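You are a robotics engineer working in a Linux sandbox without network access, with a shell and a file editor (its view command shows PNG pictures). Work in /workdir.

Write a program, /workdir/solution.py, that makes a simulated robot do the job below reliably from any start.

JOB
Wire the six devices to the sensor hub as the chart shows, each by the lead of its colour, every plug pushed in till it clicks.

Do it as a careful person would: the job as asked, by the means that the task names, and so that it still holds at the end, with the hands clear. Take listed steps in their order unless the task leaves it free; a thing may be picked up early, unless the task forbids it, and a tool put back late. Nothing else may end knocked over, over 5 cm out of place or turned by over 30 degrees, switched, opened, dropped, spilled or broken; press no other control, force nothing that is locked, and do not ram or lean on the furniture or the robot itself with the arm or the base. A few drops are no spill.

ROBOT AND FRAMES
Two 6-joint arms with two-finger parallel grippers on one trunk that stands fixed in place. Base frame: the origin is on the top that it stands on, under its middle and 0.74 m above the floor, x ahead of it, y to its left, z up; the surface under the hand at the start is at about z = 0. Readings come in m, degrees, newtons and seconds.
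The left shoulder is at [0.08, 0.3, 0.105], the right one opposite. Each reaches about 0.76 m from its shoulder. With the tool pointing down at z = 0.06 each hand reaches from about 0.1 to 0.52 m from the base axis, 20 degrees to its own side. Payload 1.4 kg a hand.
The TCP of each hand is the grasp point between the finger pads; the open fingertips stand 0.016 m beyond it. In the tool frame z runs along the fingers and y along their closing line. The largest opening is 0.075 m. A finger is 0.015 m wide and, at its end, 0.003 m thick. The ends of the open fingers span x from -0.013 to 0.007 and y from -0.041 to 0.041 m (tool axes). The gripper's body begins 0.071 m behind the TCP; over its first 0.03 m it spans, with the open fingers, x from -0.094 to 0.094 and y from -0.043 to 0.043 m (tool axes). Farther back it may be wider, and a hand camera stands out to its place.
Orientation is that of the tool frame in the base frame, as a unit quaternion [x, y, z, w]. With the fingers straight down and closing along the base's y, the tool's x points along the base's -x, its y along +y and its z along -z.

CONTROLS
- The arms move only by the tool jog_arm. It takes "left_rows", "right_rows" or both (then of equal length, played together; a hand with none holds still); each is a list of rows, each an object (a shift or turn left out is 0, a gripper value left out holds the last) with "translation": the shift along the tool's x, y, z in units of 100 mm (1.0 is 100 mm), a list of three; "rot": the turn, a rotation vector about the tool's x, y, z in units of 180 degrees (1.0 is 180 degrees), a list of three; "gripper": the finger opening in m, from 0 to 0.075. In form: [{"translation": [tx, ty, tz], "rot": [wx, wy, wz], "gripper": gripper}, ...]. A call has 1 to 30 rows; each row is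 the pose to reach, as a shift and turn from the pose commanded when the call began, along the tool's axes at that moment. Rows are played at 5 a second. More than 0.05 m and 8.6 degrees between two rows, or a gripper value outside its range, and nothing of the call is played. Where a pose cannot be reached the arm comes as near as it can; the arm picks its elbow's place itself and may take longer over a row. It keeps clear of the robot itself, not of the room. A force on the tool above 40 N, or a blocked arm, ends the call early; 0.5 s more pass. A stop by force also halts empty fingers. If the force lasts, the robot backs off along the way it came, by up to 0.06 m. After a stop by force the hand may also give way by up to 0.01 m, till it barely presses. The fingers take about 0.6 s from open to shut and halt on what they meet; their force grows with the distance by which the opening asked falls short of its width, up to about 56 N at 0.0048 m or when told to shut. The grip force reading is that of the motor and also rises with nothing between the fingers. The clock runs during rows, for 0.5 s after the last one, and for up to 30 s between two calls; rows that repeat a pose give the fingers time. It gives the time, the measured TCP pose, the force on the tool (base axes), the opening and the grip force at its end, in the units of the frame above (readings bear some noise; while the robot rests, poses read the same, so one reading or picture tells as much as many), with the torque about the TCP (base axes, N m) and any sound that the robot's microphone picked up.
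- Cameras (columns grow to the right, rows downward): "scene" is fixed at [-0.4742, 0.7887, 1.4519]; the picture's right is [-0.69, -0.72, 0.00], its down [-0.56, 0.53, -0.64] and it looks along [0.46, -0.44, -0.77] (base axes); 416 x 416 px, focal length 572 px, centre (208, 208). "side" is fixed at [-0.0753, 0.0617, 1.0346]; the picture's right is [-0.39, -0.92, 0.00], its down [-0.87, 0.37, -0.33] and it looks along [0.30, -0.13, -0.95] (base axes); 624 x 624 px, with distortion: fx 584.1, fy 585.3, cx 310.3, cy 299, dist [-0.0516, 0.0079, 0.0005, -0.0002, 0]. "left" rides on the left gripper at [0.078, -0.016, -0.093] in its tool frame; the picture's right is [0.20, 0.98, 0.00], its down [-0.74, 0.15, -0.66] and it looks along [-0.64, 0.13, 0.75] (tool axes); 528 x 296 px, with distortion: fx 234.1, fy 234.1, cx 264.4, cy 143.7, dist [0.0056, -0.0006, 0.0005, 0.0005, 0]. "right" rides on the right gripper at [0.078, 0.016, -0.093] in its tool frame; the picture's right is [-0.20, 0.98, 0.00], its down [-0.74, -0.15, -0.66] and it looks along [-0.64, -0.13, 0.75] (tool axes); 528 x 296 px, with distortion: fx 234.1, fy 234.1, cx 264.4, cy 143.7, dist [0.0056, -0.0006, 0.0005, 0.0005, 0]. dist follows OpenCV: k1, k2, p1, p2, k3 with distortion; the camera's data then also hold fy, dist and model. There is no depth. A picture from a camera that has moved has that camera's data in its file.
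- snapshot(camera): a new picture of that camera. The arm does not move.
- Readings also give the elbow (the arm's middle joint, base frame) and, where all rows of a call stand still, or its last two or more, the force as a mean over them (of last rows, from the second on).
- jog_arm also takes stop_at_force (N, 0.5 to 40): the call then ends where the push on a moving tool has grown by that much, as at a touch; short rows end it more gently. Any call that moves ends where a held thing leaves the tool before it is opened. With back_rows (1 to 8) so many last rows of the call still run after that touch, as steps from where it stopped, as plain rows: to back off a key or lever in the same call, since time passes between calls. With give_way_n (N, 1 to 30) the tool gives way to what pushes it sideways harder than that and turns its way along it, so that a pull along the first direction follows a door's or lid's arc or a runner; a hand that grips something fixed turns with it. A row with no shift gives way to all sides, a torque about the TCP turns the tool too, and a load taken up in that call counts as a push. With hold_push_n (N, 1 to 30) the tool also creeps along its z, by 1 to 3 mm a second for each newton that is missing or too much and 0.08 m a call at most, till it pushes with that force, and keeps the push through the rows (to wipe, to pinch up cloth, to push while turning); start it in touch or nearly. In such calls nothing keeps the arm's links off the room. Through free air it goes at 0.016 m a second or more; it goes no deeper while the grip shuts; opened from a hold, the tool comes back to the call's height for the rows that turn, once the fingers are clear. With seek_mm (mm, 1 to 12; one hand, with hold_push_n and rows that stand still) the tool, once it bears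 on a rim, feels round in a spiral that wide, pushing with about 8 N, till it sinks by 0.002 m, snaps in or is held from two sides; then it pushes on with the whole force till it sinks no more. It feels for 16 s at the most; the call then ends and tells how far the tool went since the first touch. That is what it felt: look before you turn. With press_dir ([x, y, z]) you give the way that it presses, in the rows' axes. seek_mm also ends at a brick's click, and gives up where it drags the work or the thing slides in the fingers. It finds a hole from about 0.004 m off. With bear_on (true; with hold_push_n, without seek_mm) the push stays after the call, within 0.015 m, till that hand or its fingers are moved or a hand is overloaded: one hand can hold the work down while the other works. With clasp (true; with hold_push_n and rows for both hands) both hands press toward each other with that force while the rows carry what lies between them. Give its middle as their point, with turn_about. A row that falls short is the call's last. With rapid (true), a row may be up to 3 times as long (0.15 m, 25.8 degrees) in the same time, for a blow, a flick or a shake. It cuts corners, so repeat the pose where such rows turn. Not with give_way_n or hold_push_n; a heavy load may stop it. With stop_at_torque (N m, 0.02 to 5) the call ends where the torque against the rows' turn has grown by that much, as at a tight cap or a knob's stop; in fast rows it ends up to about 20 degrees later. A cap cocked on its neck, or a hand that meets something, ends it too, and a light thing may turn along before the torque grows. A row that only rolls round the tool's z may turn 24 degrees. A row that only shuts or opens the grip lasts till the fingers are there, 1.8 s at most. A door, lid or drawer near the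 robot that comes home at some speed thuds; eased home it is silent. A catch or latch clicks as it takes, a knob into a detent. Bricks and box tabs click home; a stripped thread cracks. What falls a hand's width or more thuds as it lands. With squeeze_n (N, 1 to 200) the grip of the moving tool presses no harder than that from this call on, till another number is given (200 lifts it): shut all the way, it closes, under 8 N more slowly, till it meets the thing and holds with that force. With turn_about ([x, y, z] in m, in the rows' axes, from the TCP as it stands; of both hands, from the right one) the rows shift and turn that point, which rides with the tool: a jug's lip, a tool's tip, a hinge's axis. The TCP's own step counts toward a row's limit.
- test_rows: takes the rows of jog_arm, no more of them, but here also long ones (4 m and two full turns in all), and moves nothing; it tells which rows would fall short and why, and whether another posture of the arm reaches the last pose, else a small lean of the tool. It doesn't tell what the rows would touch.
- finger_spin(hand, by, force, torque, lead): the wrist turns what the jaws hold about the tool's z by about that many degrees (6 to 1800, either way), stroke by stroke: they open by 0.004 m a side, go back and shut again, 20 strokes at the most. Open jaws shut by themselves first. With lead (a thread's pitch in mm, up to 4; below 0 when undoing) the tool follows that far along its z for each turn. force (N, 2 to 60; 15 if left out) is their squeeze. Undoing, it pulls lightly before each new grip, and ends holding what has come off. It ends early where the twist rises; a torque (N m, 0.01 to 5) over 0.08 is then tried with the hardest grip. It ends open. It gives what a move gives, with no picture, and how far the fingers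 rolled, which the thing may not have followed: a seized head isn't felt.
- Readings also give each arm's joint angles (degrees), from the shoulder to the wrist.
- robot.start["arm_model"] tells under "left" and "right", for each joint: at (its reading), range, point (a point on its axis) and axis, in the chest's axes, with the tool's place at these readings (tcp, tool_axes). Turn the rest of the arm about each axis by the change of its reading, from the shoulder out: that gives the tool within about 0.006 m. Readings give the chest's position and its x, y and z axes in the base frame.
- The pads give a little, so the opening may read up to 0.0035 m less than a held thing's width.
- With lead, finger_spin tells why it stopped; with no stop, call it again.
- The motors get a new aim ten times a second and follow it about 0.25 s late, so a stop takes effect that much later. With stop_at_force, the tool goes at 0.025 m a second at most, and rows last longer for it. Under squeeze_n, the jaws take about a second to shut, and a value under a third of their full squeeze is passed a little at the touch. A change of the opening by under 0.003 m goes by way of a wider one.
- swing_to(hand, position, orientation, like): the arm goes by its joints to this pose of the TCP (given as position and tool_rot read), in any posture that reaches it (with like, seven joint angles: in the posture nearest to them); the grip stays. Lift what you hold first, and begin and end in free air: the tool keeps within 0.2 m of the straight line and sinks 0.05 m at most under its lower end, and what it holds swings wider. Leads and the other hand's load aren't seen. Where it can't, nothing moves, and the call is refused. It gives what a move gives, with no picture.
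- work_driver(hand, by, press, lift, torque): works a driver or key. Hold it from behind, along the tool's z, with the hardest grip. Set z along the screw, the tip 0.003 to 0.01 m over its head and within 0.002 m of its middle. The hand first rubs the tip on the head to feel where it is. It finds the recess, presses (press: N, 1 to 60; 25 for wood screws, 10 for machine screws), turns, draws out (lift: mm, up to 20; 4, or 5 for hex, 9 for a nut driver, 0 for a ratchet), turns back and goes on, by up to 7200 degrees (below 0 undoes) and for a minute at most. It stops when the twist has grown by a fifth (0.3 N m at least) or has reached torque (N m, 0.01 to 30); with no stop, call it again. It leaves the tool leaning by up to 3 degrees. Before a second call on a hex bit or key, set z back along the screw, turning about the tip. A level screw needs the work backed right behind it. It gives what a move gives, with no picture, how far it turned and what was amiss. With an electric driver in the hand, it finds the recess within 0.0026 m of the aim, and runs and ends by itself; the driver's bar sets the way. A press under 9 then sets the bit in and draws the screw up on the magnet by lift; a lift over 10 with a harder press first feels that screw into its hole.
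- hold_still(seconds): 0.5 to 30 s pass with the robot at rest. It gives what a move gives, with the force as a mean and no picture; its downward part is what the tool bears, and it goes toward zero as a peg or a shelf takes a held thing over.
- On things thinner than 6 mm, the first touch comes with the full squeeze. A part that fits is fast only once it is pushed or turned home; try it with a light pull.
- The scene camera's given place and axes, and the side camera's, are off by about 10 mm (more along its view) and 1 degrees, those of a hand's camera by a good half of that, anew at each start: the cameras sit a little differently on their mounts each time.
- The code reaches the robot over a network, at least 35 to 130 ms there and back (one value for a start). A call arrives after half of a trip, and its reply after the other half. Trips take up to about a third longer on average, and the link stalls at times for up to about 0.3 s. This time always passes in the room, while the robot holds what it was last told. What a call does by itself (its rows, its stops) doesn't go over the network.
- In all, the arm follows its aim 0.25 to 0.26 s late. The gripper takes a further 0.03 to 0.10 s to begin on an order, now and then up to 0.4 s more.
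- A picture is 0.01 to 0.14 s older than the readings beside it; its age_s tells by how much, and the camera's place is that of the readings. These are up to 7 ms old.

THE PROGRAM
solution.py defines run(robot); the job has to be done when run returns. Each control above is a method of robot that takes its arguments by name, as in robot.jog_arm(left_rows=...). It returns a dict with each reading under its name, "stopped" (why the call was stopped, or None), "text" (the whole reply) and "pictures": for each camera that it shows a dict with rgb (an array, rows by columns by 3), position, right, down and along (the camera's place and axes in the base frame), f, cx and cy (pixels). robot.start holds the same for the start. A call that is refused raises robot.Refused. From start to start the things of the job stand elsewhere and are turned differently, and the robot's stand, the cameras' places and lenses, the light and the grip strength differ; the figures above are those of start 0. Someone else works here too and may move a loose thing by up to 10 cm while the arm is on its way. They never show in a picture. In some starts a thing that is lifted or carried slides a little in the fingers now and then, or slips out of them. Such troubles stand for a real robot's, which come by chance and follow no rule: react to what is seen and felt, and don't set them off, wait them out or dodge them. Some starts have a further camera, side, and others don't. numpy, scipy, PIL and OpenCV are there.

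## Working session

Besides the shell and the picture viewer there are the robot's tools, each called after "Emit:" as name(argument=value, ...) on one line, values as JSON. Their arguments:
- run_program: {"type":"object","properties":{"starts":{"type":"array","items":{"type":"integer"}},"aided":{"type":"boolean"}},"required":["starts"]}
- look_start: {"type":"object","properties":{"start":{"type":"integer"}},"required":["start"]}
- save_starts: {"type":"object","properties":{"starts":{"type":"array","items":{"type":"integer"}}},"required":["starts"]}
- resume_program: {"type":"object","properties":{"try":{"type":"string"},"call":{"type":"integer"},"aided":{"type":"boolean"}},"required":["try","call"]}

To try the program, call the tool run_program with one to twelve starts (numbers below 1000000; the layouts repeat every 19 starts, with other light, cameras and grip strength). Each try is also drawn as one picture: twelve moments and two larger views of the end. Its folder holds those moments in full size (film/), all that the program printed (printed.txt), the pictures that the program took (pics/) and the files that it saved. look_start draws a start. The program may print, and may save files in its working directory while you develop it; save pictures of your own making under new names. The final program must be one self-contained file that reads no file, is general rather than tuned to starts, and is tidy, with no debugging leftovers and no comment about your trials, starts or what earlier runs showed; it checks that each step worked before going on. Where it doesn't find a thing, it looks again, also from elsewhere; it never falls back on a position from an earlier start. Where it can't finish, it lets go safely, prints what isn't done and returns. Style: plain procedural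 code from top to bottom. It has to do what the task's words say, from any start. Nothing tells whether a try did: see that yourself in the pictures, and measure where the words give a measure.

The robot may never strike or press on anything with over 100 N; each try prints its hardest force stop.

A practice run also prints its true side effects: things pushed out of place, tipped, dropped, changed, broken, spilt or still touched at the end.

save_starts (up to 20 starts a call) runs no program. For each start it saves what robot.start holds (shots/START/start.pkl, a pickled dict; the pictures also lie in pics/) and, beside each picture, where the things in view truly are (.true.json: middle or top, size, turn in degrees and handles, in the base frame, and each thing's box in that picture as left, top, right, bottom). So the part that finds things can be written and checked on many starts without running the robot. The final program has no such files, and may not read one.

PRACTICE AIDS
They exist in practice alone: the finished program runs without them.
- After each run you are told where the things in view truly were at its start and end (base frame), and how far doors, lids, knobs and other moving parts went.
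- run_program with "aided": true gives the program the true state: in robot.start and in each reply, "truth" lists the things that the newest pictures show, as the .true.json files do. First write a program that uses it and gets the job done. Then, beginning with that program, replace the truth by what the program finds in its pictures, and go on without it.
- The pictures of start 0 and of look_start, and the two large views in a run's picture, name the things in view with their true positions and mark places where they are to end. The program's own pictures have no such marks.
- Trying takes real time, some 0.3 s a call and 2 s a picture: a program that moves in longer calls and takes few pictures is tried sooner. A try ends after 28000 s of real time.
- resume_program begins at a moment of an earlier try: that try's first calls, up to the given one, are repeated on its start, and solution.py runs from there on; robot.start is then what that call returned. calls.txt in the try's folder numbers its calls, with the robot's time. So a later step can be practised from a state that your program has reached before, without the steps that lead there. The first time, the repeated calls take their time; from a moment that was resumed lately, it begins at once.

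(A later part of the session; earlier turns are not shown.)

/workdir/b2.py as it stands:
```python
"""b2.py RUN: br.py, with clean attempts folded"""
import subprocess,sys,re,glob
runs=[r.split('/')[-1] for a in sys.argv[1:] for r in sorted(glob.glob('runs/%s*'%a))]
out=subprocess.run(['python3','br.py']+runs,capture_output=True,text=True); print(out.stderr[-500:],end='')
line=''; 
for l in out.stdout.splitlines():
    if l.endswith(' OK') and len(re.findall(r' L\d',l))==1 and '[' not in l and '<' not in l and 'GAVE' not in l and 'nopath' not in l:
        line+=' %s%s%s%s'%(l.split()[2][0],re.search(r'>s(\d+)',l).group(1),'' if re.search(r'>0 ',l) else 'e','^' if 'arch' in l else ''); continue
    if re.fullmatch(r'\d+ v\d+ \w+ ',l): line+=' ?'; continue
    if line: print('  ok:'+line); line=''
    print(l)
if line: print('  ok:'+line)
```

Emit:
run_program(starts=[2,3,4,5,7,9,10,11,12,14,15,16], aided=true)

```text
start 2: the program ran to its end; ended at 1001 s after 642 calls; force stops 9, the hardest at 48 N; side effects: none; picture: runs/026_start2/film.png
truly, at the start (base frame, m): grey lead middle [0.229, 0.125, 0.003]; grey plug middle [0.331, 0.201, 0.007], turned -68.0 degrees; grey plug middle [0.355, 0.142, 0.007], turned -68.0 degrees; yellow lead middle [0.231, -0.026, 0.004]; yellow plug middle [0.336, 0.046, 0.007], turned -68.0 degrees; yellow plug middle [0.357, -0.015, 0.007], turned -70.0 degrees; orange lead middle [0.25, 0.3, 0.003]; orange plug middle [0.373, 0.333, 0.007], turned -89.0 degrees; orange plug middle [0.373, 0.269, 0.007], turned -89.0 degrees; blue lead middle [0.256, -0.175, 0.003]; blue plug middle [0.38, -0.201, 0.007], turned -116.0 degrees; blue plug middle [0.351, -0.258, 0.007], turned -116.0 degrees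; green lead middle [0.296, -0.382, 0.003]; green plug middle [0.409, -0.324, 0.007], turned -77.0 degrees; green plug middle [0.423, -0.387, 0.007], turned -77.0 degrees; purple lead middle [0.284, -0.093, 0.004]
truly, at the end (base frame, m): grey lead middle [0.364, 0.179, 0.022]; grey plug middle [0.455, 0.337, 0.035], turned -89.0 degrees; grey plug middle [0.455, 0.025, 0.035], turned -91.0 degrees; yellow lead middle [0.39, 0.061, 0.025]; yellow plug middle [0.447, -0.082, 0.01], turned -119.0 degrees; yellow plug middle [0.453, 0.245, 0.035], turned -84.0 degrees; orange lead middle [0.384, 0.07, 0.021]; orange plug middle [0.451, -0.052, 0.021], turned -86.0 degrees; orange plug middle [0.455, 0.157, 0.035], turned -89.0 degrees; blue lead middle [0.344, -0.119, 0.018]; blue plug middle [0.455, -0.017, 0.036], turned -89.0 degrees; blue plug middle [0.453, -0.232, 0.034], turned -92.0 degrees; green lead middle [0.361, -0.234, 0.014]; green plug middle [0.454, -0.323, 0.034], turned -90.0 degrees; green plug middle [0.454, -0.144, 0.034], turned -88.0 degrees; purple lead middle [0.328, -0.15, 0.016]
dev limit
filled 10 clock 1000.8

start 3: the program ran to its end; ended at 817 s after 534 calls; force stops 0; side effects: none; picture: runs/026_start3/film.png
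truly, at the start (base frame, m): grey lead middle [0.203, 0.162, 0.003]; grey plug middle [0.319, 0.213, 0.007], turned -81.0 degrees; grey plug middle [0.329, 0.15, 0.007], turned -81.0 degrees; yellow lead middle [0.242, 0.024, 0.003]; yellow plug middle [0.353, 0.085, 0.007], turned -76.0 degrees; yellow plug middle [0.369, 0.023, 0.007], turned -76.0 degrees; orange lead middle [0.258, 0.301, 0.003]; orange plug middle [0.347, 0.392, 0.007], turned -59.0 degrees; orange plug middle [0.379, 0.337, 0.007], turned -59.0 degrees; blue lead middle [0.244, -0.222, 0.003]; blue plug middle [0.357, -0.166, 0.007], turned -78.0 degrees; blue plug middle [0.37, -0.228, 0.007], turned -78.0 degrees; green lead middle [0.232, -0.323, 0.003]; green plug middle [0.35, -0.277, 0.007], turned -84.0 degrees; green plug middle [0.358, -0.341, 0.007], turned -84.0 degrees; purple lead middle [0.169, -0.091, 0.003]
truly, at the end (base frame, m): grey lead middle [0.342, 0.238, 0.022]; grey plug middle [0.405, 0.387, 0.035], turned 90.0 degrees; grey plug middle [0.404, 0.076, 0.035], turned -93.0 degrees; yellow lead middle [0.306, 0.192, 0.022]; yellow plug middle [0.404, 0.118, 0.034], turned -93.0 degrees; yellow plug middle [0.404, 0.296, 0.034], turned -88.0 degrees; orange lead middle [0.307, 0.109, 0.024]; orange plug middle [0.405, 0.207, 0.035], turned -90.0 degrees; blue lead middle [0.329, -0.088, 0.024]; blue plug middle [0.404, -0.183, 0.034], turned -90.0 degrees; blue plug middle [0.404, 0.033, 0.036], turned -86.0 degrees; green lead middle [0.304, -0.178, 0.022]; green plug middle [0.404, -0.272, 0.035], turned -91.0 degrees; green plug middle [0.405, -0.093, 0.035], turned -89.0 degrees; purple lead middle [0.32, -0.205, 0.026]; purple plug middle [0.404, -0.362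, 0.034], turned -91.0 degrees
filled 12 clock 817.4

start 4: the program ran to its end; ended at 610 s after 387 calls; force stops 0; side effects: none; picture: runs/026_start4/film.png
truly, at the start (base frame, m): grey lead middle [0.282, 0.135, 0.003]; grey plug middle [0.385, 0.208, 0.007], turned -70.0 degrees; grey plug middle [0.407, 0.148, 0.007], turned -70.0 degrees; yellow lead middle [0.24, -0.044, 0.003]; yellow plug middle [0.341, 0.031, 0.007], turned -66.0 degrees; yellow plug middle [0.366, -0.025, 0.007], turned -68.0 degrees; orange lead middle [0.274, 0.36, 0.003]; orange plug middle [0.394, 0.32, 0.007], turned -123.0 degrees; orange plug middle [0.36, 0.266, 0.007], turned -123.0 degrees; blue lead middle [0.259, -0.155, 0.005]; blue plug middle [0.385, -0.179, 0.007], turned -115.0 degrees; blue plug middle [0.355, -0.236, 0.007], turned -113.0 degrees; green lead middle [0.202, -0.344, 0.003]; green plug middle [0.323, -0.305, 0.007], turned -87.0 degrees; green plug middle [0.326, -0.369, 0.007], turned -87.0 degrees; purple lead middle [0.251, -0.079, 0.005]
truly, at the end (base frame, m): grey lead middle [0.38, 0.174, 0.023]; grey plug middle [0.454, 0.336, 0.036], turned -86.0 degrees; grey plug middle [0.455, 0.025, 0.035], turned -90.0 degrees; yellow lead middle [0.359, 0.151, 0.016]; yellow plug middle [0.455, 0.067, 0.035], turned -91.0 degrees; yellow plug middle [0.454, 0.247, 0.034], turned -89.0 degrees; orange lead middle [0.351, 0.065, 0.032]; orange plug middle [0.455, -0.059, 0.035], turned -91.0 degrees; orange plug middle [0.454, 0.157, 0.034], turned -90.0 degrees; blue lead middle [0.345, -0.125, 0.015]; blue plug middle [0.455, -0.017, 0.035], turned -90.0 degrees; blue plug middle [0.455, -0.233, 0.035], turned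 -91.0 degrees; green lead middle [0.36, -0.235, 0.019]; green plug middle [0.455, -0.323, 0.035], turned -91.0 degrees; green plug middle [0.455, -0.143, 0.035], turned -89.0 degrees; purple lead middle [0.374, -0.258, 0.033]
filled 12 clock 609.9

start 5: the program ran to its end; ended at 663 s after 469 calls; force stops 6, the hardest at 48 N; side effects: none; picture: runs/026_start5/film.png
truly, at the start (base frame, m): grey lead middle [0.215, 0.187, 0.003]; grey plug middle [0.339, 0.214, 0.007], turned -92.0 degrees; grey plug middle [0.336, 0.15, 0.007], turned -92.0 degrees; yellow lead middle [0.291, 0.04, 0.003]; yellow plug middle [0.417, 0.054, 0.007], turned -98.0 degrees; yellow plug middle [0.407, -0.01, 0.007], turned -98.0 degrees; orange lead middle [0.292, 0.327, 0.003]; orange plug middle [0.409, 0.376, 0.007], turned -82.0 degrees; orange plug middle [0.418, 0.313, 0.007], turned -82.0 degrees; blue lead middle [0.258, -0.283, 0.003]; blue plug middle [0.375, -0.236, 0.007], turned -83.0 degrees; blue plug middle [0.383, -0.3, 0.007], turned -83.0 degrees; green lead middle [0.218, -0.405, 0.003]; green plug middle [0.316, -0.325, 0.007], turned -65.0 degrees; green plug middle [0.343, -0.383, 0.007], turned -65.0 degrees; purple lead middle [0.228, -0.066, 0.003]
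truly, at the end (base frame, m): grey lead middle [0.365, 0.18, 0.022]; grey plug middle [0.455, 0.337, 0.035], turned -89.0 degrees; grey plug middle [0.455, 0.025, 0.034], turned -91.0 degrees; yellow lead middle [0.358, 0.154, 0.02]; yellow plug middle [0.455, 0.067, 0.035], turned -90.0 degrees; yellow plug middle [0.455, 0.247, 0.035], turned -90.0 degrees; orange lead middle [0.352, 0.071, 0.03]; orange plug middle [0.455, -0.059, 0.035], turned -90.0 degrees; orange plug middle [0.453, 0.157, 0.034], turned -91.0 degrees; blue lead middle [0.374, -0.131, 0.018]; blue plug middle [0.454, -0.233, 0.034], turned -90.0 degrees; blue plug middle [0.455, -0.018, 0.034], turned -88.0 degrees; green lead middle [0.361, -0.232, 0.014]; green plug middle [0.455, -0.323, 0.034], turned -91.0 degrees; green plug middle [0.455, -0.143, 0.034], turned -89.0 degrees; purple lead middle [0.366, -0.249, 0.02]
filled 12 clock 662.5

start 7: the program ran to its end; ended at 581 s after 387 calls; force stops 0; side effects: none; picture: runs/026_start7/film.png
truly, at the start (base frame, m): grey lead middle [0.195, 0.132, 0.005]; grey plug middle [0.286, 0.227, 0.007], turned -57.0 degrees; grey plug middle [0.315, 0.16, 0.011], turned -60.0 degrees; yellow lead middle [0.286, 0.125, 0.003]; yellow plug middle [0.411, 0.139, 0.007], turned -97.0 degrees; yellow plug middle [0.403, 0.076, 0.007], turned -98.0 degrees; orange lead middle [0.27, 0.362, 0.003]; orange plug middle [0.396, 0.374, 0.007], turned -99.0 degrees; orange plug middle [0.387, 0.311, 0.007], turned -99.0 degrees; blue lead middle [0.226, -0.191, 0.003]; blue plug middle [0.347, -0.156, 0.007], turned -89.0 degrees; blue plug middle [0.349, -0.22, 0.007], turned -89.0 degrees; green lead middle [0.276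, -0.32, 0.003]; green plug middle [0.402, -0.308, 0.007], turned -99.0 degrees; green plug middle [0.392, -0.371, 0.007], turned -99.0 degrees; purple lead middle [0.266, -0.053, 0.003]
truly, at the end (base frame, m): grey lead middle [0.366, 0.228, 0.018]; grey plug middle [0.455, 0.387, 0.035], turned -89.0 degrees; grey plug middle [0.455, 0.075, 0.035], turned -91.0 degrees; yellow lead middle [0.374, 0.205, 0.022]; yellow plug middle [0.455, 0.117, 0.035], turned -90.0 degrees; yellow plug middle [0.455, 0.297, 0.035], turned -89.0 degrees; orange lead middle [0.353, 0.107, 0.027]; orange plug middle [0.455, -0.009, 0.035], turned -90.0 degrees; orange plug middle [0.455, 0.207, 0.035], turned -90.0 degrees; blue lead middle [0.378, -0.092, 0.023]; blue plug middle [0.455, -0.183, 0.035], turned -91.0 degrees; blue plug middle [0.454, 0.033, 0.034], turned -89.0 degrees; green lead middle [0.356, -0.182, 0.018]; green plug middle [0.454, -0.273, 0.034], turned -91.0 degrees; green plug middle [0.454, -0.093, 0.034], turned -90.0 degrees; purple lead middle [0.368, -0.203, 0.027]
filled 12 clock 581.4

start 9: the program ran to its end; ended at 668 s after 463 calls; force stops 2, the hardest at 50 N; side effects: none; picture: runs/026_start9/film.png
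truly, at the start (base frame, m): grey lead middle [0.242, 0.145, 0.003]; grey plug middle [0.367, 0.169, 0.007], turned -94.0 degrees; grey plug middle [0.362, 0.105, 0.007], turned -94.0 degrees; yellow lead middle [0.226, 0.001, 0.003]; yellow plug middle [0.352, 0.014, 0.007], turned -97.0 degrees; yellow plug middle [0.342, -0.048, 0.007], turned -102.0 degrees; orange lead middle [0.278, 0.226, 0.003]; orange plug middle [0.398, 0.269, 0.007], turned -85.0 degrees; orange plug middle [0.403, 0.205, 0.007], turned -85.0 degrees; blue lead middle [0.218, -0.265, 0.003]; blue plug middle [0.34, -0.23, 0.007], turned -88.0 degrees; blue plug middle [0.341, -0.294, 0.007], turned -88.0 degrees; green lead middle [0.283, -0.334, 0.003]; green plug middle [0.414, -0.329, 0.007], turned -113.0 degrees; green plug middle [0.389, -0.388, 0.007], turned -113.0 degrees; purple lead middle [0.2, -0.105, 0.003]
truly, at the end (base frame, m): grey lead middle [0.366, 0.132, 0.018]; grey plug middle [0.455, 0.287, 0.035], turned -89.0 degrees; grey plug middle [0.455, -0.025, 0.035], turned -90.0 degrees; yellow lead middle [0.35, 0.103, 0.027]; yellow plug middle [0.455, 0.017, 0.034], turned -91.0 degrees; yellow plug middle [0.454, 0.197, 0.035], turned -90.0 degrees; orange lead middle [0.379, -0.019, 0.029]; orange plug middle [0.455, -0.109, 0.034], turned -91.0 degrees; orange plug middle [0.453, 0.106, 0.035], turned -87.0 degrees; blue lead middle [0.344, -0.177, 0.014]; blue plug middle [0.454, -0.067, 0.034], turned -90.0 degrees; blue plug middle [0.454, -0.283, 0.034], turned -91.0 degrees; green lead middle [0.346, -0.305, 0.018]; green plug middle [0.455, -0.193, 0.035], turned -90.0 degrees; green plug middle [0.455, -0.373, 0.034], turned -90.0 degrees; purple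 lead middle [0.367, -0.303, 0.025]
filled 12 clock 667.9

start 10: the program ran to its end; ended at 887 s after 604 calls; force stops 4, the hardest at 40 N; side effects: none; picture: runs/026_start10/film.png
truly, at the start (base frame, m): grey lead middle [0.236, 0.185, 0.004]; grey plug middle [0.356, 0.215, 0.007], turned -92.0 degrees; grey plug middle [0.36, 0.145, 0.007], turned -95.0 degrees; yellow lead middle [0.234, 0.058, 0.003]; yellow plug middle [0.36, 0.043, 0.007], turned -111.0 degrees; yellow plug middle [0.336, -0.017, 0.007], turned -111.0 degrees; orange lead middle [0.312, 0.258, 0.003]; orange plug middle [0.401, 0.351, 0.007], turned -58.0 degrees; orange plug middle [0.432, 0.294, 0.007], turned -58.0 degrees; blue lead middle [0.212, -0.18, 0.003]; blue plug middle [0.335, -0.209, 0.007], turned -118.0 degrees; blue plug middle [0.305, -0.265, 0.007], turned -118.0 degrees; green lead middle [0.282, -0.417, 0.003]; green plug middle [0.397, -0.363, 0.007], turned -80.0 degrees; green plug middle [0.408, -0.427, 0.007], turned -80.0 degrees; purple lead middle [0.297, -0.228, 0.009]
truly, at the end (base frame, m): grey lead middle [0.364, 0.177, 0.019]; grey plug middle [0.453, 0.336, 0.034], turned -87.0 degrees; grey plug middle [0.455, 0.025, 0.035], turned -90.0 degrees; yellow lead middle [0.359, 0.151, 0.019]; yellow plug middle [0.454, 0.068, 0.034], turned -92.0 degrees; yellow plug middle [0.454, 0.246, 0.035], turned -88.0 degrees; orange lead middle [0.351, 0.066, 0.032]; orange plug middle [0.455, -0.059, 0.035], turned -90.0 degrees; orange plug middle [0.455, 0.157, 0.034], turned -90.0 degrees; blue lead middle [0.344, -0.125, 0.018]; blue plug middle [0.455, -0.017, 0.035], turned -90.0 degrees; blue plug middle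 [0.455, -0.233, 0.034], turned -91.0 degrees; green lead middle [0.355, -0.231, 0.021]; green plug middle [0.455, -0.323, 0.035], turned -91.0 degrees; green plug middle [0.454, -0.143, 0.035], turned -90.0 degrees; purple lead middle [0.362, -0.255, 0.019]
filled 12 clock 886.7

start 11: the program ran to its end; ended at 777 s after 524 calls; force stops 5, the hardest at 40 N; side effects: none; picture: runs/026_start11/film.png
truly, at the start (base frame, m): grey lead middle [0.252, 0.242, 0.003]; grey plug middle [0.374, 0.277, 0.007], turned -89.0 degrees; grey plug middle [0.376, 0.213, 0.007], turned -89.0 degrees; yellow lead middle [0.209, 0.124, 0.003]; yellow plug middle [0.334, 0.146, 0.007], turned -95.0 degrees; yellow plug middle [0.329, 0.082, 0.007], turned -95.0 degrees; orange lead middle [0.239, 0.347, 0.003]; orange plug middle [0.358, 0.391, 0.007], turned -84.0 degrees; orange plug middle [0.364, 0.328, 0.007], turned -84.0 degrees; blue lead middle [0.281, -0.182, 0.003]; blue plug middle [0.383, -0.107, 0.007], turned -68.0 degrees; blue plug middle [0.406, -0.166, 0.007], turned -68.0 degrees; green lead middle [0.277, -0.343, 0.003]; green plug middle [0.377, -0.265, 0.007], turned -67.0 degrees; green plug middle [0.402, -0.324, 0.007], turned -67.0 degrees; purple lead middle [0.229, 0.027, 0.003]
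truly, at the end (base frame, m): grey lead middle [0.365, 0.282, 0.024]; grey plug middle [0.455, 0.437, 0.035], turned -90.0 degrees; grey plug middle [0.454, 0.126, 0.035], turned -92.0 degrees; yellow lead middle [0.352, 0.251, 0.016]; yellow plug middle [0.455, 0.167, 0.035], turned -91.0 degrees; yellow plug middle [0.454, 0.346, 0.034], turned -88.0 degrees; orange lead middle [0.349, 0.161, 0.02]; orange plug middle [0.455, 0.042, 0.035], turned -91.0 degrees; orange plug middle [0.455, 0.257, 0.035], turned 90.0 degrees; blue lead middle [0.375, -0.038, 0.022]; blue plug middle [0.455, -0.132, 0.034], turned -92.0 degrees; blue plug middle [0.455, 0.083, 0.035], turned -89.0 degrees; green lead middle [0.351, -0.134, 0.026]; green plug middle [0.453, -0.223, 0.035], turned -90.0 degrees; green plug middle [0.455, -0.043, 0.035], turned -90.0 degrees; purple lead middle [0.369, -0.152, 0.025]
filled 12 clock 776.8

start 12: the program ran to its end; ended at 559 s after 388 calls; force stops 1, the hardest at 40 N; side effects: none; picture: runs/026_start12/film.png
truly, at the start (base frame, m): grey lead middle [0.194, 0.114, 0.004]; grey plug middle [0.319, 0.153, 0.007], turned -86.0 degrees; grey plug middle [0.312, 0.1, 0.007], turned -79.0 degrees; yellow lead middle [0.227, 0.047, 0.004]; yellow plug middle [0.353, 0.032, 0.007], turned -111.0 degrees; yellow plug middle [0.331, -0.024, 0.007], turned -115.0 degrees; orange lead middle [0.296, 0.239, 0.003]; orange plug middle [0.375, 0.338, 0.007], turned -53.0 degrees; orange plug middle [0.414, 0.287, 0.007], turned -53.0 degrees; blue lead middle [0.158, -0.15, 0.003]; blue plug middle [0.284, -0.162, 0.007], turned -110.0 degrees; blue plug middle [0.262, -0.222, 0.007], turned -110.0 degrees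; green lead middle [0.21, -0.341, 0.003]; green plug middle [0.336, -0.358, 0.007], turned -112.0 degrees; green plug middle [0.311, -0.417, 0.007], turned -112.0 degrees; purple lead middle [0.278, -0.04, 0.003]
truly, at the end (base frame, m): grey lead middle [0.381, 0.186, 0.025]; grey plug middle [0.455, 0.026, 0.035], turned -91.0 degrees; grey plug middle [0.454, 0.336, 0.035], turned 93.0 degrees; yellow lead middle [0.384, 0.181, 0.023]; yellow plug middle [0.454, 0.067, 0.034], turned -90.0 degrees; yellow plug middle [0.455, 0.246, 0.035], turned -88.0 degrees; orange lead middle [0.376, 0.304, 0.012]; orange plug middle [0.463, 0.484, 0.007], turned -31.0 degrees; orange plug middle [0.454, 0.158, 0.035], turned -92.0 degrees; blue lead middle [0.343, -0.123, 0.017]; blue plug middle [0.454, -0.017, 0.034], turned -91.0 degrees; blue plug middle [0.454, -0.231, 0.035], turned -96.0 degrees; green lead middle [0.36, -0.231, 0.015]; green plug middle [0.455, -0.323, 0.035], turned -91.0 degrees; green plug middle [0.454, -0.143, 0.034], turned -89.0 degrees; purple lead middle [0.373, -0.259, 0.028]
Not done: the orange lead is not plugged in at both ends.
filled 11 clock 558.8

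start 14: the program ran to its end; ended at 650 s after 417 calls; force stops 0; side effects: none; picture: runs/026_start14/film.png
truly, at the start (base frame, m): grey lead middle [0.294, 0.209, 0.003]; grey plug middle [0.385, 0.299, 0.007], turned -57.0 degrees; grey plug middle [0.412, 0.245, 0.007], turned -59.0 degrees; yellow lead middle [0.237, 0.137, 0.005]; yellow plug middle [0.358, 0.147, 0.007], turned -100.0 degrees; yellow plug middle [0.358, 0.085, 0.007], turned -102.0 degrees; orange lead middle [0.259, 0.458, 0.003]; orange plug middle [0.376, 0.411, 0.007], turned -127.0 degrees; orange plug middle [0.338, 0.359, 0.007], turned -127.0 degrees; blue lead middle [0.293, -0.136, 0.004]; blue plug middle [0.418, -0.115, 0.007], turned -95.0 degrees; blue plug middle [0.412, -0.178, 0.007], turned -96.0 degrees; green lead middle [0.193, -0.123, 0.003]; green plug middle [0.319, -0.139, 0.007], turned -112.0 degrees; green plug middle [0.294, -0.199, 0.007], turned -112.0 degrees; purple lead middle [0.278, -0.027, 0.003]
truly, at the end (base frame, m): grey lead middle [0.366, 0.278, 0.02]; grey plug middle [0.454, 0.436, 0.035], turned -88.0 degrees; grey plug middle [0.455, 0.125, 0.035], turned -90.0 degrees; yellow lead middle [0.358, 0.253, 0.017]; yellow plug middle [0.454, 0.168, 0.034], turned -92.0 degrees; yellow plug middle [0.455, 0.347, 0.035], turned -89.0 degrees; orange lead middle [0.353, 0.168, 0.026]; orange plug middle [0.455, 0.041, 0.035], turned -91.0 degrees; orange plug middle [0.454, 0.257, 0.034], turned -90.0 degrees; blue lead middle [0.344, -0.027, 0.016]; blue plug middle [0.455, 0.083, 0.034], turned -89.0 degrees; blue plug middle [0.455, -0.133, 0.035], turned -90.0 degrees; green lead middle [0.34, -0.137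, 0.017]; green plug middle [0.455, -0.043, 0.035], turned -90.0 degrees; green plug middle [0.455, -0.223, 0.035], turned -90.0 degrees; purple lead middle [0.364, -0.155, 0.022]
filled 12 clock 649.8

start 15: the program ran to its end; ended at 661 s after 451 calls; force stops 1, the hardest at 40 N; side effects: none; picture: runs/026_start15/film.png
truly, at the start (base frame, m): grey lead middle [0.213, 0.21, 0.003]; grey plug middle [0.339, 0.199, 0.007], turned -110.0 degrees; grey plug middle [0.318, 0.139, 0.007], turned -110.0 degrees; yellow lead middle [0.283, 0.095, 0.003]; yellow plug middle [0.409, 0.105, 0.007], turned -100.0 degrees; yellow plug middle [0.398, 0.042, 0.007], turned -100.0 degrees; orange lead middle [0.289, 0.299, 0.003]; orange plug middle [0.404, 0.351, 0.007], turned -80.0 degrees; orange plug middle [0.415, 0.288, 0.007], turned -80.0 degrees; blue lead middle [0.245, -0.15, 0.006]; blue plug middle [0.364, -0.177, 0.007], turned -119.0 degrees; blue plug middle [0.339, -0.242, 0.007], turned -121.0 degrees; green lead middle [0.2, -0.433, 0.003]; green plug middle [0.303, -0.36, 0.007], turned -69.0 degrees; green plug middle [0.326, -0.42, 0.007], turned -69.0 degrees; purple lead middle [0.254, -0.117, 0.004]
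truly, at the end (base frame, m): grey lead middle [0.364, 0.18, 0.022]; grey plug middle [0.454, 0.336, 0.034], turned -89.0 degrees; grey plug middle [0.455, 0.025, 0.035], turned -91.0 degrees; yellow lead middle [0.34, 0.161, 0.015]; yellow plug middle [0.455, 0.247, 0.035], turned -89.0 degrees; yellow plug middle [0.455, 0.067, 0.035], turned -90.0 degrees; orange lead middle [0.356, 0.051, 0.027]; orange plug middle [0.455, -0.059, 0.035], turned -91.0 degrees; orange plug middle [0.454, 0.157, 0.034], turned -90.0 degrees; blue lead middle [0.374, -0.154, 0.023]; blue plug middle [0.455, -0.017, 0.035], turned 90.0 degrees; blue plug middle [0.455, -0.233, 0.034], turned -90.0 degrees; green lead middle [0.356, -0.229, 0.025]; green plug middle [0.455, -0.323, 0.035], turned -91.0 degrees; green plug middle [0.454, -0.143, 0.034], turned -90.0 degrees; purple lead middle [0.376, -0.252, 0.027]
filled 12 clock 661.3

start 16: the program ran to its end; ended at 838 s after 574 calls; force stops 2, the hardest at 42 N; side effects: none; picture: runs/026_start16/film.png
truly, at the start (base frame, m): grey lead middle [0.301, 0.256, 0.003]; grey plug middle [0.422, 0.217, 0.007], turned -123.0 degrees; grey plug middle [0.387, 0.163, 0.007], turned -123.0 degrees; yellow lead middle [0.239, 0.119, 0.003]; yellow plug middle [0.365, 0.103, 0.007], turned -112.0 degrees; yellow plug middle [0.341, 0.044, 0.007], turned -112.0 degrees; orange lead middle [0.294, 0.379, 0.003]; orange plug middle [0.42, 0.362, 0.007], turned -112.0 degrees; orange plug middle [0.396, 0.303, 0.007], turned -112.0 degrees; blue lead middle [0.241, -0.141, 0.003]; blue plug middle [0.365, -0.169, 0.007], turned -117.0 degrees; blue plug middle [0.335, -0.226, 0.007], turned -117.0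 degrees; green lead middle [0.291, -0.269, 0.003]; green plug middle [0.418, -0.234, 0.007], turned -100.0 degrees; green plug middle [0.406, -0.298, 0.007], turned -100.0 degrees; purple lead middle [0.297, -0.005, 0.003]
truly, at the end (base frame, m): grey lead middle [0.365, 0.233, 0.023]; grey plug middle [0.455, 0.387, 0.035], turned -89.0 degrees; grey plug middle [0.454, 0.076, 0.035], turned -93.0 degrees; yellow lead middle [0.356, 0.201, 0.017]; yellow plug middle [0.454, 0.117, 0.034], turned -91.0 degrees; yellow plug middle [0.454, 0.296, 0.034], turned -88.0 degrees; orange lead middle [0.349, 0.116, 0.025]; orange plug middle [0.454, -0.008, 0.035], turned -92.0 degrees; orange plug middle [0.453, 0.207, 0.034], turned 89.0 degrees; blue lead middle [0.359, -0.08, 0.028]; blue plug middle [0.454, -0.183, 0.034], turned -90.0 degrees; blue plug middle [0.455, 0.032, 0.035], turned -88.0 degrees; green lead middle [0.342, -0.194, 0.015]; green plug middle [0.454, -0.093, 0.035], turned -91.0 degrees; green plug middle [0.455, -0.273, 0.034], turned -91.0 degrees; purple lead middle [0.365, -0.207, 0.022]
filled 12 clock 838.4
```

```bash
cd /workdir && cp -r src src_v026 && python3 b2.py 026_start2 026_start12 026_start3 026_start10 026_start16 | cut -c1-260
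```

```text
== 026_start2  chart 0.19 1.00  plan y3 g4 o2 g0 y1 p7 b9 b5 o6 g10 g8 p11
  ok: y3 g4 o2 y1^
219 v36 purp 394,-136 y-67 m0.01|454,-90 y-59 m0.01 >s7 l hov37 m0.01 p0 E24,21,30,50>-30 drag down(398,-58,0)
  ok: b9 p7 b5^ g10 g8
436 v63 purp 445,-100 y-45 m0.30 >s11 r hov64 m0.01 p-2 E172,19,22,28,50>-17 NOGRIP 15.8
  ok: ? ?
456 v67 purp 436,-98 y-171 m0.27 >s11 r(180, 39) hov68 minf p-24 E98,56,42>42 [467 F 41 N] [470 F 48 N] NOGRIP 25.0
  ok: ? ?
480 v71 purp 444,-96 y-40 m0.07 >s11 r hov72 m0.15 p-2 E184,63,20,28,50>-30 <pop> drag down(399,-70,0) EMPTY7
529 v79 purp 425,-64 y-15 m0.04|395,-72 y-4 m0.15 >s7 r hov80 m0.14 p-2 E214,36,20,28,50,234,68>-30 NOGRIP 0.0
  ok: o6^ g0
632 v91 purp 404,-72 y-30 m0.23 >s7 r hov92 m0.18 p-3 E266,111,88,41,56,94,42>-45 NOGRIP 0.0
  ok: p7e
687 v98 purp 424,-64 y-21 m0.20 >s11 r hov99 m0.16 p-3 E293,129,110,53,50,294>-65 drag <pop> down(399,-102,0) EMPTY5
736 v106 blue 399,-27 y55 m0.05 >s5 r hov107 m0.04 p-16/-14 E101,137,49,31,50,35,42>-45 drag down(399,-25,0)
  ok: b5
801 v113 purp 399,-104 y-40 m0.02 >s11 r hov114 m0.01 p-3 E84,41,20,28,50,51,45>-30 drag down(399,-182,0)
825 v115 purp 387,-190 y-29 m0.01 >s11 r hov116 m0.02 p13 E18,37,20,28,50,35,42>0 G2.6 m0.22 A4.2 m0.13 <pop> A5.0 m0.14 L120:6/10 [855 F 40 N]/8 L121:6/10/12 [871 F 44 N]/9 L122:8/12 [884 F 41 N]/10 A2.7 m0.12 L124:3/9 [901 F 40 N]/7 L125:6/9 [913 F 40 N]/8 d
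950 v132 yell 445,-70 y29 m0.04 >s3 r hov133 m0.10 p1/1 E213,25,53,104,50>-17 [962 F 40 N] NOGRIP 15.5
970 v134 yell 446,-82 y-14 m0.01 >s3 l hov135 m0.10 p7/15 E63,66,72,127,85>0 <pop> NOGRIP 25.5 [984 F 41 N]
== 026_start12  chart 0.20 0.99  plan o2 p7 g10 p11 y3 g4 y1 b5 b9 o6 g0 g8
  ok: o2 p7
128 v26 gree 331,-358 y-22 m0.01|307,-419 y-22 m0.01 >s10 r hov27 m0.01 p-2/0 E0,18,20,28,35,42>0 [137 F 40 N] G2.3 m0.05 A-0.5 m0.08 L30:1/3/10/13 OK
  ok: ?
168 v32 gree 232,-526 y-85 m0.02 >s8 r hov33 m0.01 p-0/0 E0,18,20,28,50,35,42>0 G1.4 m0.06 A0.1 m0.08 L36:3/5/7 A-1.0 m0.11 L38:5/8/15 OK
220 v39 purp 396,6 y2 m0.01 >s11 r hov40 m0.01 p-3 E1,26,20,28,50,35,42>0 G1.0 m0.02 arch6 <thud> A-1.6 m0.12 L43:-2/2/9/12 OK
  ok: y3 g4e g0
369 v59 blue 263,-207 y-12 m0.01|279,-165 y-20 m0.01 >s5 l hov60 m0.01 p-2/0 E0,44,49>0 G3.3 m0.04 A0.2 m0.05 L63:2/4/6 A0.4 m0.05 L65:4/8/14 OK
  ok: y1 ?
470 v72 oran 398,182 y-59 m0.29 >s6 l hov73 m0.61 p-22/0
479 v74 oran 459,486 y60 m0.01 >s6 NO GRIP
483 v75 oran 458,485 y60 m0.01 >s6 NO GRIP
485 v76 oran 458,485 y60 m0.01 >s6 NO GRIP
486 v77 oran 458,485 y59 m0.01 >s6 NO GRIP
  ok: b9
530 v83 oran 457,485 y60 m0.01 >s6 NO GRIP
532 v84 oran 457,486 y60 m0.01 >s6 NO GRIP
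534 v85 oran 458,485 y59 m0.01 >s6 NO GRIP
536 v86 oran 459,485 y60 m0.01 >s6 NO GRIP
538 v87 oran 458,485 y59 m0.01 >s6 NO GRIP
540 v88 oran 458,485 y60 m0.01 >s6 NO GRIP
541 v89 oran 458,487 y60 m0.01 >s6 NO GRIP
543 v90 oran 457,487 y60 m0.01 >s6 NO GRIP
545 v91 oran 457,487 y60 m0.01 >s6 NO GRIP
547 v92 oran 457,487 y60 m0.01 >s6 NO GRIP
548 v93 oran 457,486 y60 m0.01 >s6 NO GRIP
550 v94 oran 458,486 y59 m0.01 >s6 NO GRIP
552 v95 oran 458,486 y60 m0.01 >s6 NO GRIP
554 v96 oran 458,486 y60 m0.01 >s6 NO GRIP
556 v97 oran 458,485 y60 m0.01 >s6 NO GRIP
== 026_start3  chart 0.26 1.00  plan o2 y3 g4 y1 p7 b9 b5 g10 g8 p11 o6 g0
  ok: o2 y3 g4 y1^ p7 b9 g10 g8^ ?
348 v57 purp 231,123 y73 m0.01 >s11 r hov58 m0.01 p-0 E23,18,20,28,50,86,64>-17 drag down(286,31,0)
  ok: p11^ o6^
461 v69 grey 391,288 y35 m0.10 >s0 l hov70 m0.26 p0/0 E18,20,28,64>-17 drag down(346,263,0)
484 v71 grey 377,271 y4 m0.21 >s0 l hov72 m0.27 p13/-27 E0,101,98,39,50,461>0 G4.7 minf A6.0 m0.32 L75:5/6/9 A6.5 m0.27 L77:4/6/8 L78:6/8/11 L79:4/7/8 A6.9 m0.29 L81:5/6/9 L82:4/6/8 down(346,173,0)
  ok: ? ?
607 v85 grey 351,132 y-37 m0.19 >s0 l hov86 m0.49 p17/-45 E27,26,47,55,59,223,101>-17 NOGRIP 0.0
622 v87 grey 343,140 y57 m0.32 >s0 l hov88 m0.65 p4/26
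  ok: ?
633 v90 grey 343,139 y56 m0.25 >s0 l hov91 m0.78 p-5/26
644 v92 blue 380,-243 y4 m0.01 >s5 r hov93 m0.01 p-1/0 E1,27,100,159,95,35>0 G0.4 minf SNAGGED NOGRIP 12.4
658 v95 blue 380,-242 y3 m0.01 >s5 r hov96 m0.01 p-2/0 E46,20,64,113,74,35>-17 drag down(346,-203,0)
  ok: b5 ?
720 v103 grey 343,139 y56 m0.22 >s0 l hov104 m0.59 p5/26 E48,120,20,35,42>-30 drag down(346,79,0)
749 v105 grey 341,96 y14 m0.16 >s0 l hov106 m0.18 p-5/12 E63,44,126,106,50,47,42>42 NOGRIP 24.6
  ok: g0
== 026_start10  chart 0.28 1.00  plan o2 g0 y3 g4 y1 o6 p7 b9 b5 g10 g8 p11
  ok: o2
95 v21 grey 356,148 y-4 m0.02|341,193 y-6 m0.03 >s0 l hov22 m0.08 p-2/0 E0,18,20,28,50,35,42>0 G0.2 m0.27 A1.0 m0.19 L25:3/7/13 [121 blocked] GAVE/12 OK
  ok: y3
162 v31 yell 263,-129 y-80 m0.01 >s1 l hov32 m0.02 p6/0 E8,18,20,28,50,49,132>0 [176 F 40 N] G2.4 m0.09 arch5 A-0.4 m0.25 L35:-6/-4/-2 A0.0 m0.36 L37:-5/-4/-2 L38:-3/0/4/8 OK
  ok: ? ? ? ? ? ? ? ? ? ? ? ? ? ? ? ? ? ? ? ? ? ? ? ? ? ? ? ? ? ? ? ? ? ? ? ? ? ? ? ? ? ? ? ? ? ?
423 v85 oran 457,390 y-170 m0.24 >s6 NO GRIP
425 v86 grey 388,128 y-40 m0.04 >s4 l hov87 m0.03 p-5/0 E0,18,20,28,59,35,42>0 [434 F 40 N] [436 F 40 N] G3.8 minf A2.0 m0.35 L90:-4/-0/7 OK
  ok: ? ? ? ?
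474 v95 oran 435,363 y28 m0.25 >s6 l hov96 m0.15 p22/0
  ok: p7
516 v102 blue 333,-204 y-25 m0.01|304,-260 y-27 m0.01 >s9 r hov103 m0.01 p-2/0 E26,20,20,28,50,52,43>-17 drag down(368,-165,0)
  ok: b9 b5 g10 g8^
673 v124 purp 417,-220 y-27 m0.01 >s11 r hov125 m0.01 p-1 E79,21,20,46,77,298>-30 drag down(398,-185,0)
696 v126 purp 388,-201 y-12 m0.03 >s11 r hov127 m0.16 p-2 E125,124,124,66,50,35,42>26 G1.4 m0.10 A0.2 m0.08 L130:0/2/5 A-1.6 m0.18 L132:0/2/5 L133:2/5/10 [753 F 40 N]/6 L134:1/5/12 OK
  ok: ? ? ? ? ?
789 v140 oran 438,364 y29 m0.22 >s6 l hov141 m0.14 p21/0 E29,50,69,81>-17 drag down(398,381,0)
811 v142 oran 432,392 y33 m0.01 >s6 l hov143 m0.01 p-0/0 E18,20,28,50>-17 drag down(398,191,0)
  ok: o6
== 026_start16  chart 0.14 0.99 chart 0.23 1.00  plan y3 g4 o2 p7 y1 o6 g0 b9 b5 g10 p11 g8
74 v17 yell 361,104 y-22 m0.01 >s3 l hov18 m0.01 p-0/0 E0,18,20,28,50,35,42>0 G1.8 m0.02 A0.3 m0.02 L21:0/2/4 A0.2 m0.03 L23:1/3/13 OK
  ok: g4 o2 p7 y1^ o6^ ? ?
310 v51 grey 441,214 y10 m0.15 >s0 l hov52 minf p-4/0 E244,101,76,93,69>-65 drag <pop> down(398,245,0) EMPTY2
  ok: g0e^ o2 g10
463 v74 blue 363,-168 y-27 m0.01|334,-225 y-27 m0.01 >s9 r hov75 m0.01 p-1/0 E3,26,20,28,50,35,42>0 G-0.7 m0.03 A-0.5 m0.05 L78:-0/2/4 A0.1 m0.06 L80:4/7/13 OK
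  ok: g8^ ?
553 v87 blue 233,-297 y-95 m0.01 >s5 r(0, 5) hov88 m0.01 p-1/0 E0,20,20,34,51,35,42>0 G1.1 m0.10 down(308,-316,0)
  ok: b5^
618 v95 purp 401,-130 y-18 m0.13 >s11 r hov96 m0.08 p-1 E38,69,52,28,55,35,42>-45 drag down(398,-139,0)
640 v97 purp 393,-155 y-17 m0.06 >s11 r hov98 m0.12 p-3 E219,120,100,81,67,35,43>26 G0.1 minf SNAGGED NOGRIP 12.5
658 v100 purp 394,-155 y-18 m0.02 >s11 r hov101 m0.02 p-11 E20,69,194,175,54,80,42>0 G-0.3 m0.06 A0.2 m0.05 L104:4/9/11 [688 F 40 N]/8 A-0.2 m0.10 L106:2/4/7 L107:3/6/10 [721 F 42 N]/6 L108:5/8/10 A0.3 m0.05 L110:2/5/7 L111:2/4/7 down(398,-225,0)
  ok: p11
```

```bash
cd /workdir && python3 b2.py 026_start4 026_start5 026_start7 026_start9 026_start11 026_start14 026_start15 | cut -c1-230; cat mv.py
```

```text
== 026_start4  chart 0.17 1.00  plan y3 g4 o2 y1 b9 b5 p7 g10 g8 p11 o6 g0
  ok: y3 g4 o2 y1^ p7 b9 b5^ o6^
376 v56 grey 426,231 y39 m0.07 >s0 l hov57 m0.22 p-0/0 E37,18,20,28,50>-17 drag down(396,204,0)
  ok: g0 g10 ? g8^
524 v74 purp 366,-163 y-81 m0.02 >s11 l(0, 39) hov75 m0.01 p-5 E15,18,20,28,50,81,47>0 G2.0 m0.10 down(366,-104,0)
  ok: p11
== 026_start5  chart 0.22 1.00  plan g0 o2 y3 g4 y1 p7 o6 b9 b5 g10 g8 p11
  ok: g0 o2 y3 y1^ g4 p7 b9 b5^ o6 g10 g8^
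454 v71 purp 340,-219 y-50 m0.06 >s11 r hov72 m0.01 p-4 E64,21,21,28,50,77,42>-17 drag down(399,-190,0)
479 v73 purp 398,-211 y-27 m0.04 >s11 r hov74 m0.11 p-4 E148,84,62,28,50,36,130>-45 NOGRIP 0.0
493 v75 purp 401,-208 y-19 m0.03 >s11 r hov76 m0.02 p8 E255,218,173,106,50,35,42>26 G-2.0 m0.22 A-0.7 m0.13 L79:9/12/14 A-0.5 m0.20 L81:8/12 [539 F 40 N]/10 L82:9/12 [552 F 40 N]/11 L83:7/11 [565 F 40 N]/10 A-2.1 m0.19 L85:7/10/13
  ok: p11
== 026_start7  chart 0.21 0.99  plan o2 y3 y1 p7 b9 b5 g10 g8 p11 g4 o6 g0
  ok: o2 y3 y1^ p7 b9 b5^
269 v46 gree 389,-372 y-9 m0.03|387,-354 y-28 m0.07 >s10 r hov47 m0.11 p-3/0 E178,20,20,28,50,57,42>-17 drag down(337,-316,0)
  ok: g10 g8
356 v58 purp 316,136 y66 m0.01 >s11 r hov59 m0.01 p-1 E127,27,20,28,50,142,44>-30 drag down(307,80,0)
  ok: p11
432 v65 grey 315,158 y37 m0.04|283,223 y33 m0.11 >s4 l hov66 m0.05 p-3/0 E0,18,20,28,50,35,79>0 G1.9 m0.22 A0.7 m0.15 L69:3/5/7 A-0.0 m0.26 L71:4/7/16 OK
  ok: o6^ g0
== 026_start9  chart 0.28 1.00  plan o2 g0 y3 y1 o6 g4 p7 b9 b5 g10 p11 g8
  ok: o2 y3
129 v26 oran 339,348 y62 m0.01 >s6 l hov27 m0.01 p1/0 E0,18,20,28,50,35,42>0 G1.6 m0.03 arch6 A0.1 m0.06 L30:-1/2/5/7/8 A-0.1 m0.06 L32:0/3/6/8/9 L33:1/4/7/8/10 L34:2/7/15 OK
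  ok: g0
265 v40 grey 372,79 y-47 m0.03 >s4 l hov41 m0.05 p-3/0 E3,18,20,28,50,94,42>0 G0.4 m0.32 A-5.0 m0.44 L44:-3/1/3/4/6 A-1.8 m0.49 L46:1/5/12 OK
  ok: y1^ p7 b9e
443 v62 blue 393,-166 y34 m0.08 >s5 r hov63 m0.02 p-1/0 E132,85,30,28,50,74,42>-45 [452 F 40 N] drag [465 F 50 N] down(369,-211,0)
  ok: b5^ g10 g8
568 v79 purp 356,-86 y21 m0.01 >s11 r hov80 m0.01 p-2 E86,19,21,28,51,274,215>-17 drag down(369,-153,0)
590 v81 purp 397,-116 y20 m0.05 >s11 r hov82 m0.01 p-3 E123,18,20,28,50,254,86>-17 drag down(399,-241,0)
  ok: p11
== 026_start11  chart 0.26 1.00  plan o2 y3 y1 g4 p7 b9 g10 p11 b5 o6 g0 g8
66 v16 oran 352,396 y6 m0.01|359,331 y6 m0.01 >s2 l hov17 m0.01 p-2/0 E0,18,20,28,35,42>0 [74 F 40 N] G3.3 m0.01 A0.2 m0.04 L20:4/7/12 OK
101 v21 yell 328,149 y-5 m0.01|323,84 y-4 m0.01 >s3 l hov22 m0.01 p1/0 E0,18,20,28,35,42>0 [110 F 40 N] G3.4 m0.02 A0.3 m0.02 L25:1/4/11 OK
  ok: g4 y1^ p7 b9
282 v46 gree 371,-264 y24 m0.01|396,-323 y24 m0.01 >s10 r hov47 m0.01 p-1/0 E0,18,20,28,50,35,42>0 [290 F 40 N] G2.9 m0.09 A0.8 m0.08 L50:-0/3/9 OK
  ok: g8^
358 v56 purp 356,145 y45 m0.12 >s11 r hov57 m0.08 p-3 E72,26,20,28,50,37,70>-30 drag down(334,83,0)
  ok: p11^ o6^
475 v68 grey 437,279 y20 m0.11 >s0 l hov69 minf p-5/-1 E127,91,99,107,75>-65 drag <pop> down(394,303,0) EMPTY2
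  ok: g0^ o2e
597 v86 blue 427,-208 y-8 m0.01 >s5 r hov87 m0.07 p-3/0 E380,239,205,171,89>-65 [605 F 40 N] drag <pop> down(394,-153,0) EMPTY11
641 v94 blue 395,-154 y10 m0.03 >s5 r hov95 m0.05 p-5/0 E0,55,52,98,73,35,42>0 G0.1 m0.20 A-0.0 m0.16 L98:2/5/7 A0.7 m0.12 L100:3/8/15 OK
693 v101 purp 424,-189 y-8 m0.01 >s11 r hov102 m0.01 p-3 E8,86,230,157,52,35>0 G1.0 minf SNAGGED NOGRIP 12.5
706 v104 purp 427,-192 y-5 m0.01 >s11 r hov105 m0.01 p-1 E46,19,63,142,102,35>-17 drag down(395,-166,0)
726 v106 purp 394,-166 y-6 m0.01 >s11 r hov107 m0.02 p-3 E0,24,94,101,50,35,42>0 G-2.8 m0.31 A-0.6 m0.21 L110:-0/3/9 [749 F 40 N]/8 OK
== 026_start14  chart 0.25 0.98  plan y3 g4 o2 y1 p7 o6 g0 b9 b5 g10 g8 p11
  ok: y3 g4 o2
168 v31 yell 406,8 y-35 m0.01 >s1 l hov32 m0.01 p0/0 E63,18,20,28,50,41,42>-17 drag down(369,50,0)
  ok: y1^
238 v38 purp 394,-74 y-8 m0.01|402,-10 y-8 m0.01 >s7 r hov39 m0.01 p-2 E0,18,20,28,50,35,42>0 G0.2 m0.03 A0.1 m0.05 L42:1/3/5 A-0.1 m0.06 L44:5/11/15 OK
  ok: o6^
337 v50 grey 425,254 y28 m0.03 >s0 l hov51 m0.13 p-5/-6 E92,50,20,28,50>-30 drag down(399,213,0)
  ok: g0
399 v57 blue 409,-177 y-6 m0.01|415,-113 y-4 m0.02 >s9 r hov58 m0.04 p-4/0 E159,59,20,28,50,35,42>-30 drag down(399,-46,0)
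  ok: b9 b5 g10
528 v74 gree 368,-106 y17 m0.23 >s8 r hov75 m0.09 p-2/0 E143,79,20,28,50,290,361>-30 drag down(308,-174,0)
  ok: g8^ p11
== 026_start15  chart 0.25 0.99  plan y3 g4 g0 y1 o2 b9 b5 p7 g10 g8 p11 o6
66 v16 yell 392,38 y-10 m0.01|402,101 y-10 m0.01 >s3 l hov17 m0.01 p-1/0 E0,18,20,28,50,35,42>0 G0.1 m0.01 A-0.2 m0.02 L20:2/4/7 A0.0 m0.04 L22:4/7/15 OK
114 v23 grey 333,196 y-21 m0.05|313,136 y-17 m0.07 >s4 l hov24 m0.09 p-2/0 E23,18,20,28,48,73>-17 drag down(304,17,0)
  ok: g0 o2
202 v35 yell 440,131 y-13 m0.01 >s1 l hov36 m0.01 p-2/0 E23,34,62,165,174>0 NOGRIP 25.0
215 v37 yell 440,131 y-13 m0.01 >s1 l hov38 m0.01 p-2/0 E46,18,22,67,146>-17 drag down(395,94,0)
  ok: y1 b9 p7 g10 g4 p11^
461 v69 blue 446,-189 y29 m0.01 >s5 r hov70 m0.01 p1/2 E22,22,28,53>-17 drag down(396,-208,0)
  ok: b5
519 v76 oran 411,353 y35 m0.01 >s6 l hov77 m0.01 p0/0 E30,25,20,32,79>-30 drag down(396,370,0)
  ok: o6 ?
582 v84 gree 234,-564 y-93 m0.01 >s8 r hov85 m0.01 p2/0 E0,18,20,28,50,35,42>0 [592 F 40 N] G3.8 m0.08 A-0.3 m0.10 L88:2/3/6 A0.2 m0.10 L90:2/6/12/15 OK
"""mv.py RUN s:v s:v ...: grid of views from several starts"""
from show import *
a=sys.argv[1:]; ims=[]; C={}
for x in a[1:]:
    s,k=x.split(':')
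    if s not in C: C[s]=getviews(a[0]+'_start'+s)[0]
    ims.append(draw(C[s][int(k)],x))
save('t',grid(ims,2 if len(ims)<5 else 3))
```

```bash
cd /workdir && python3 mv.py 026 2:31 2:36 2:63 2:98 2:116 2:120 12:72 12:74 10:85
```

```text
(no output)
```

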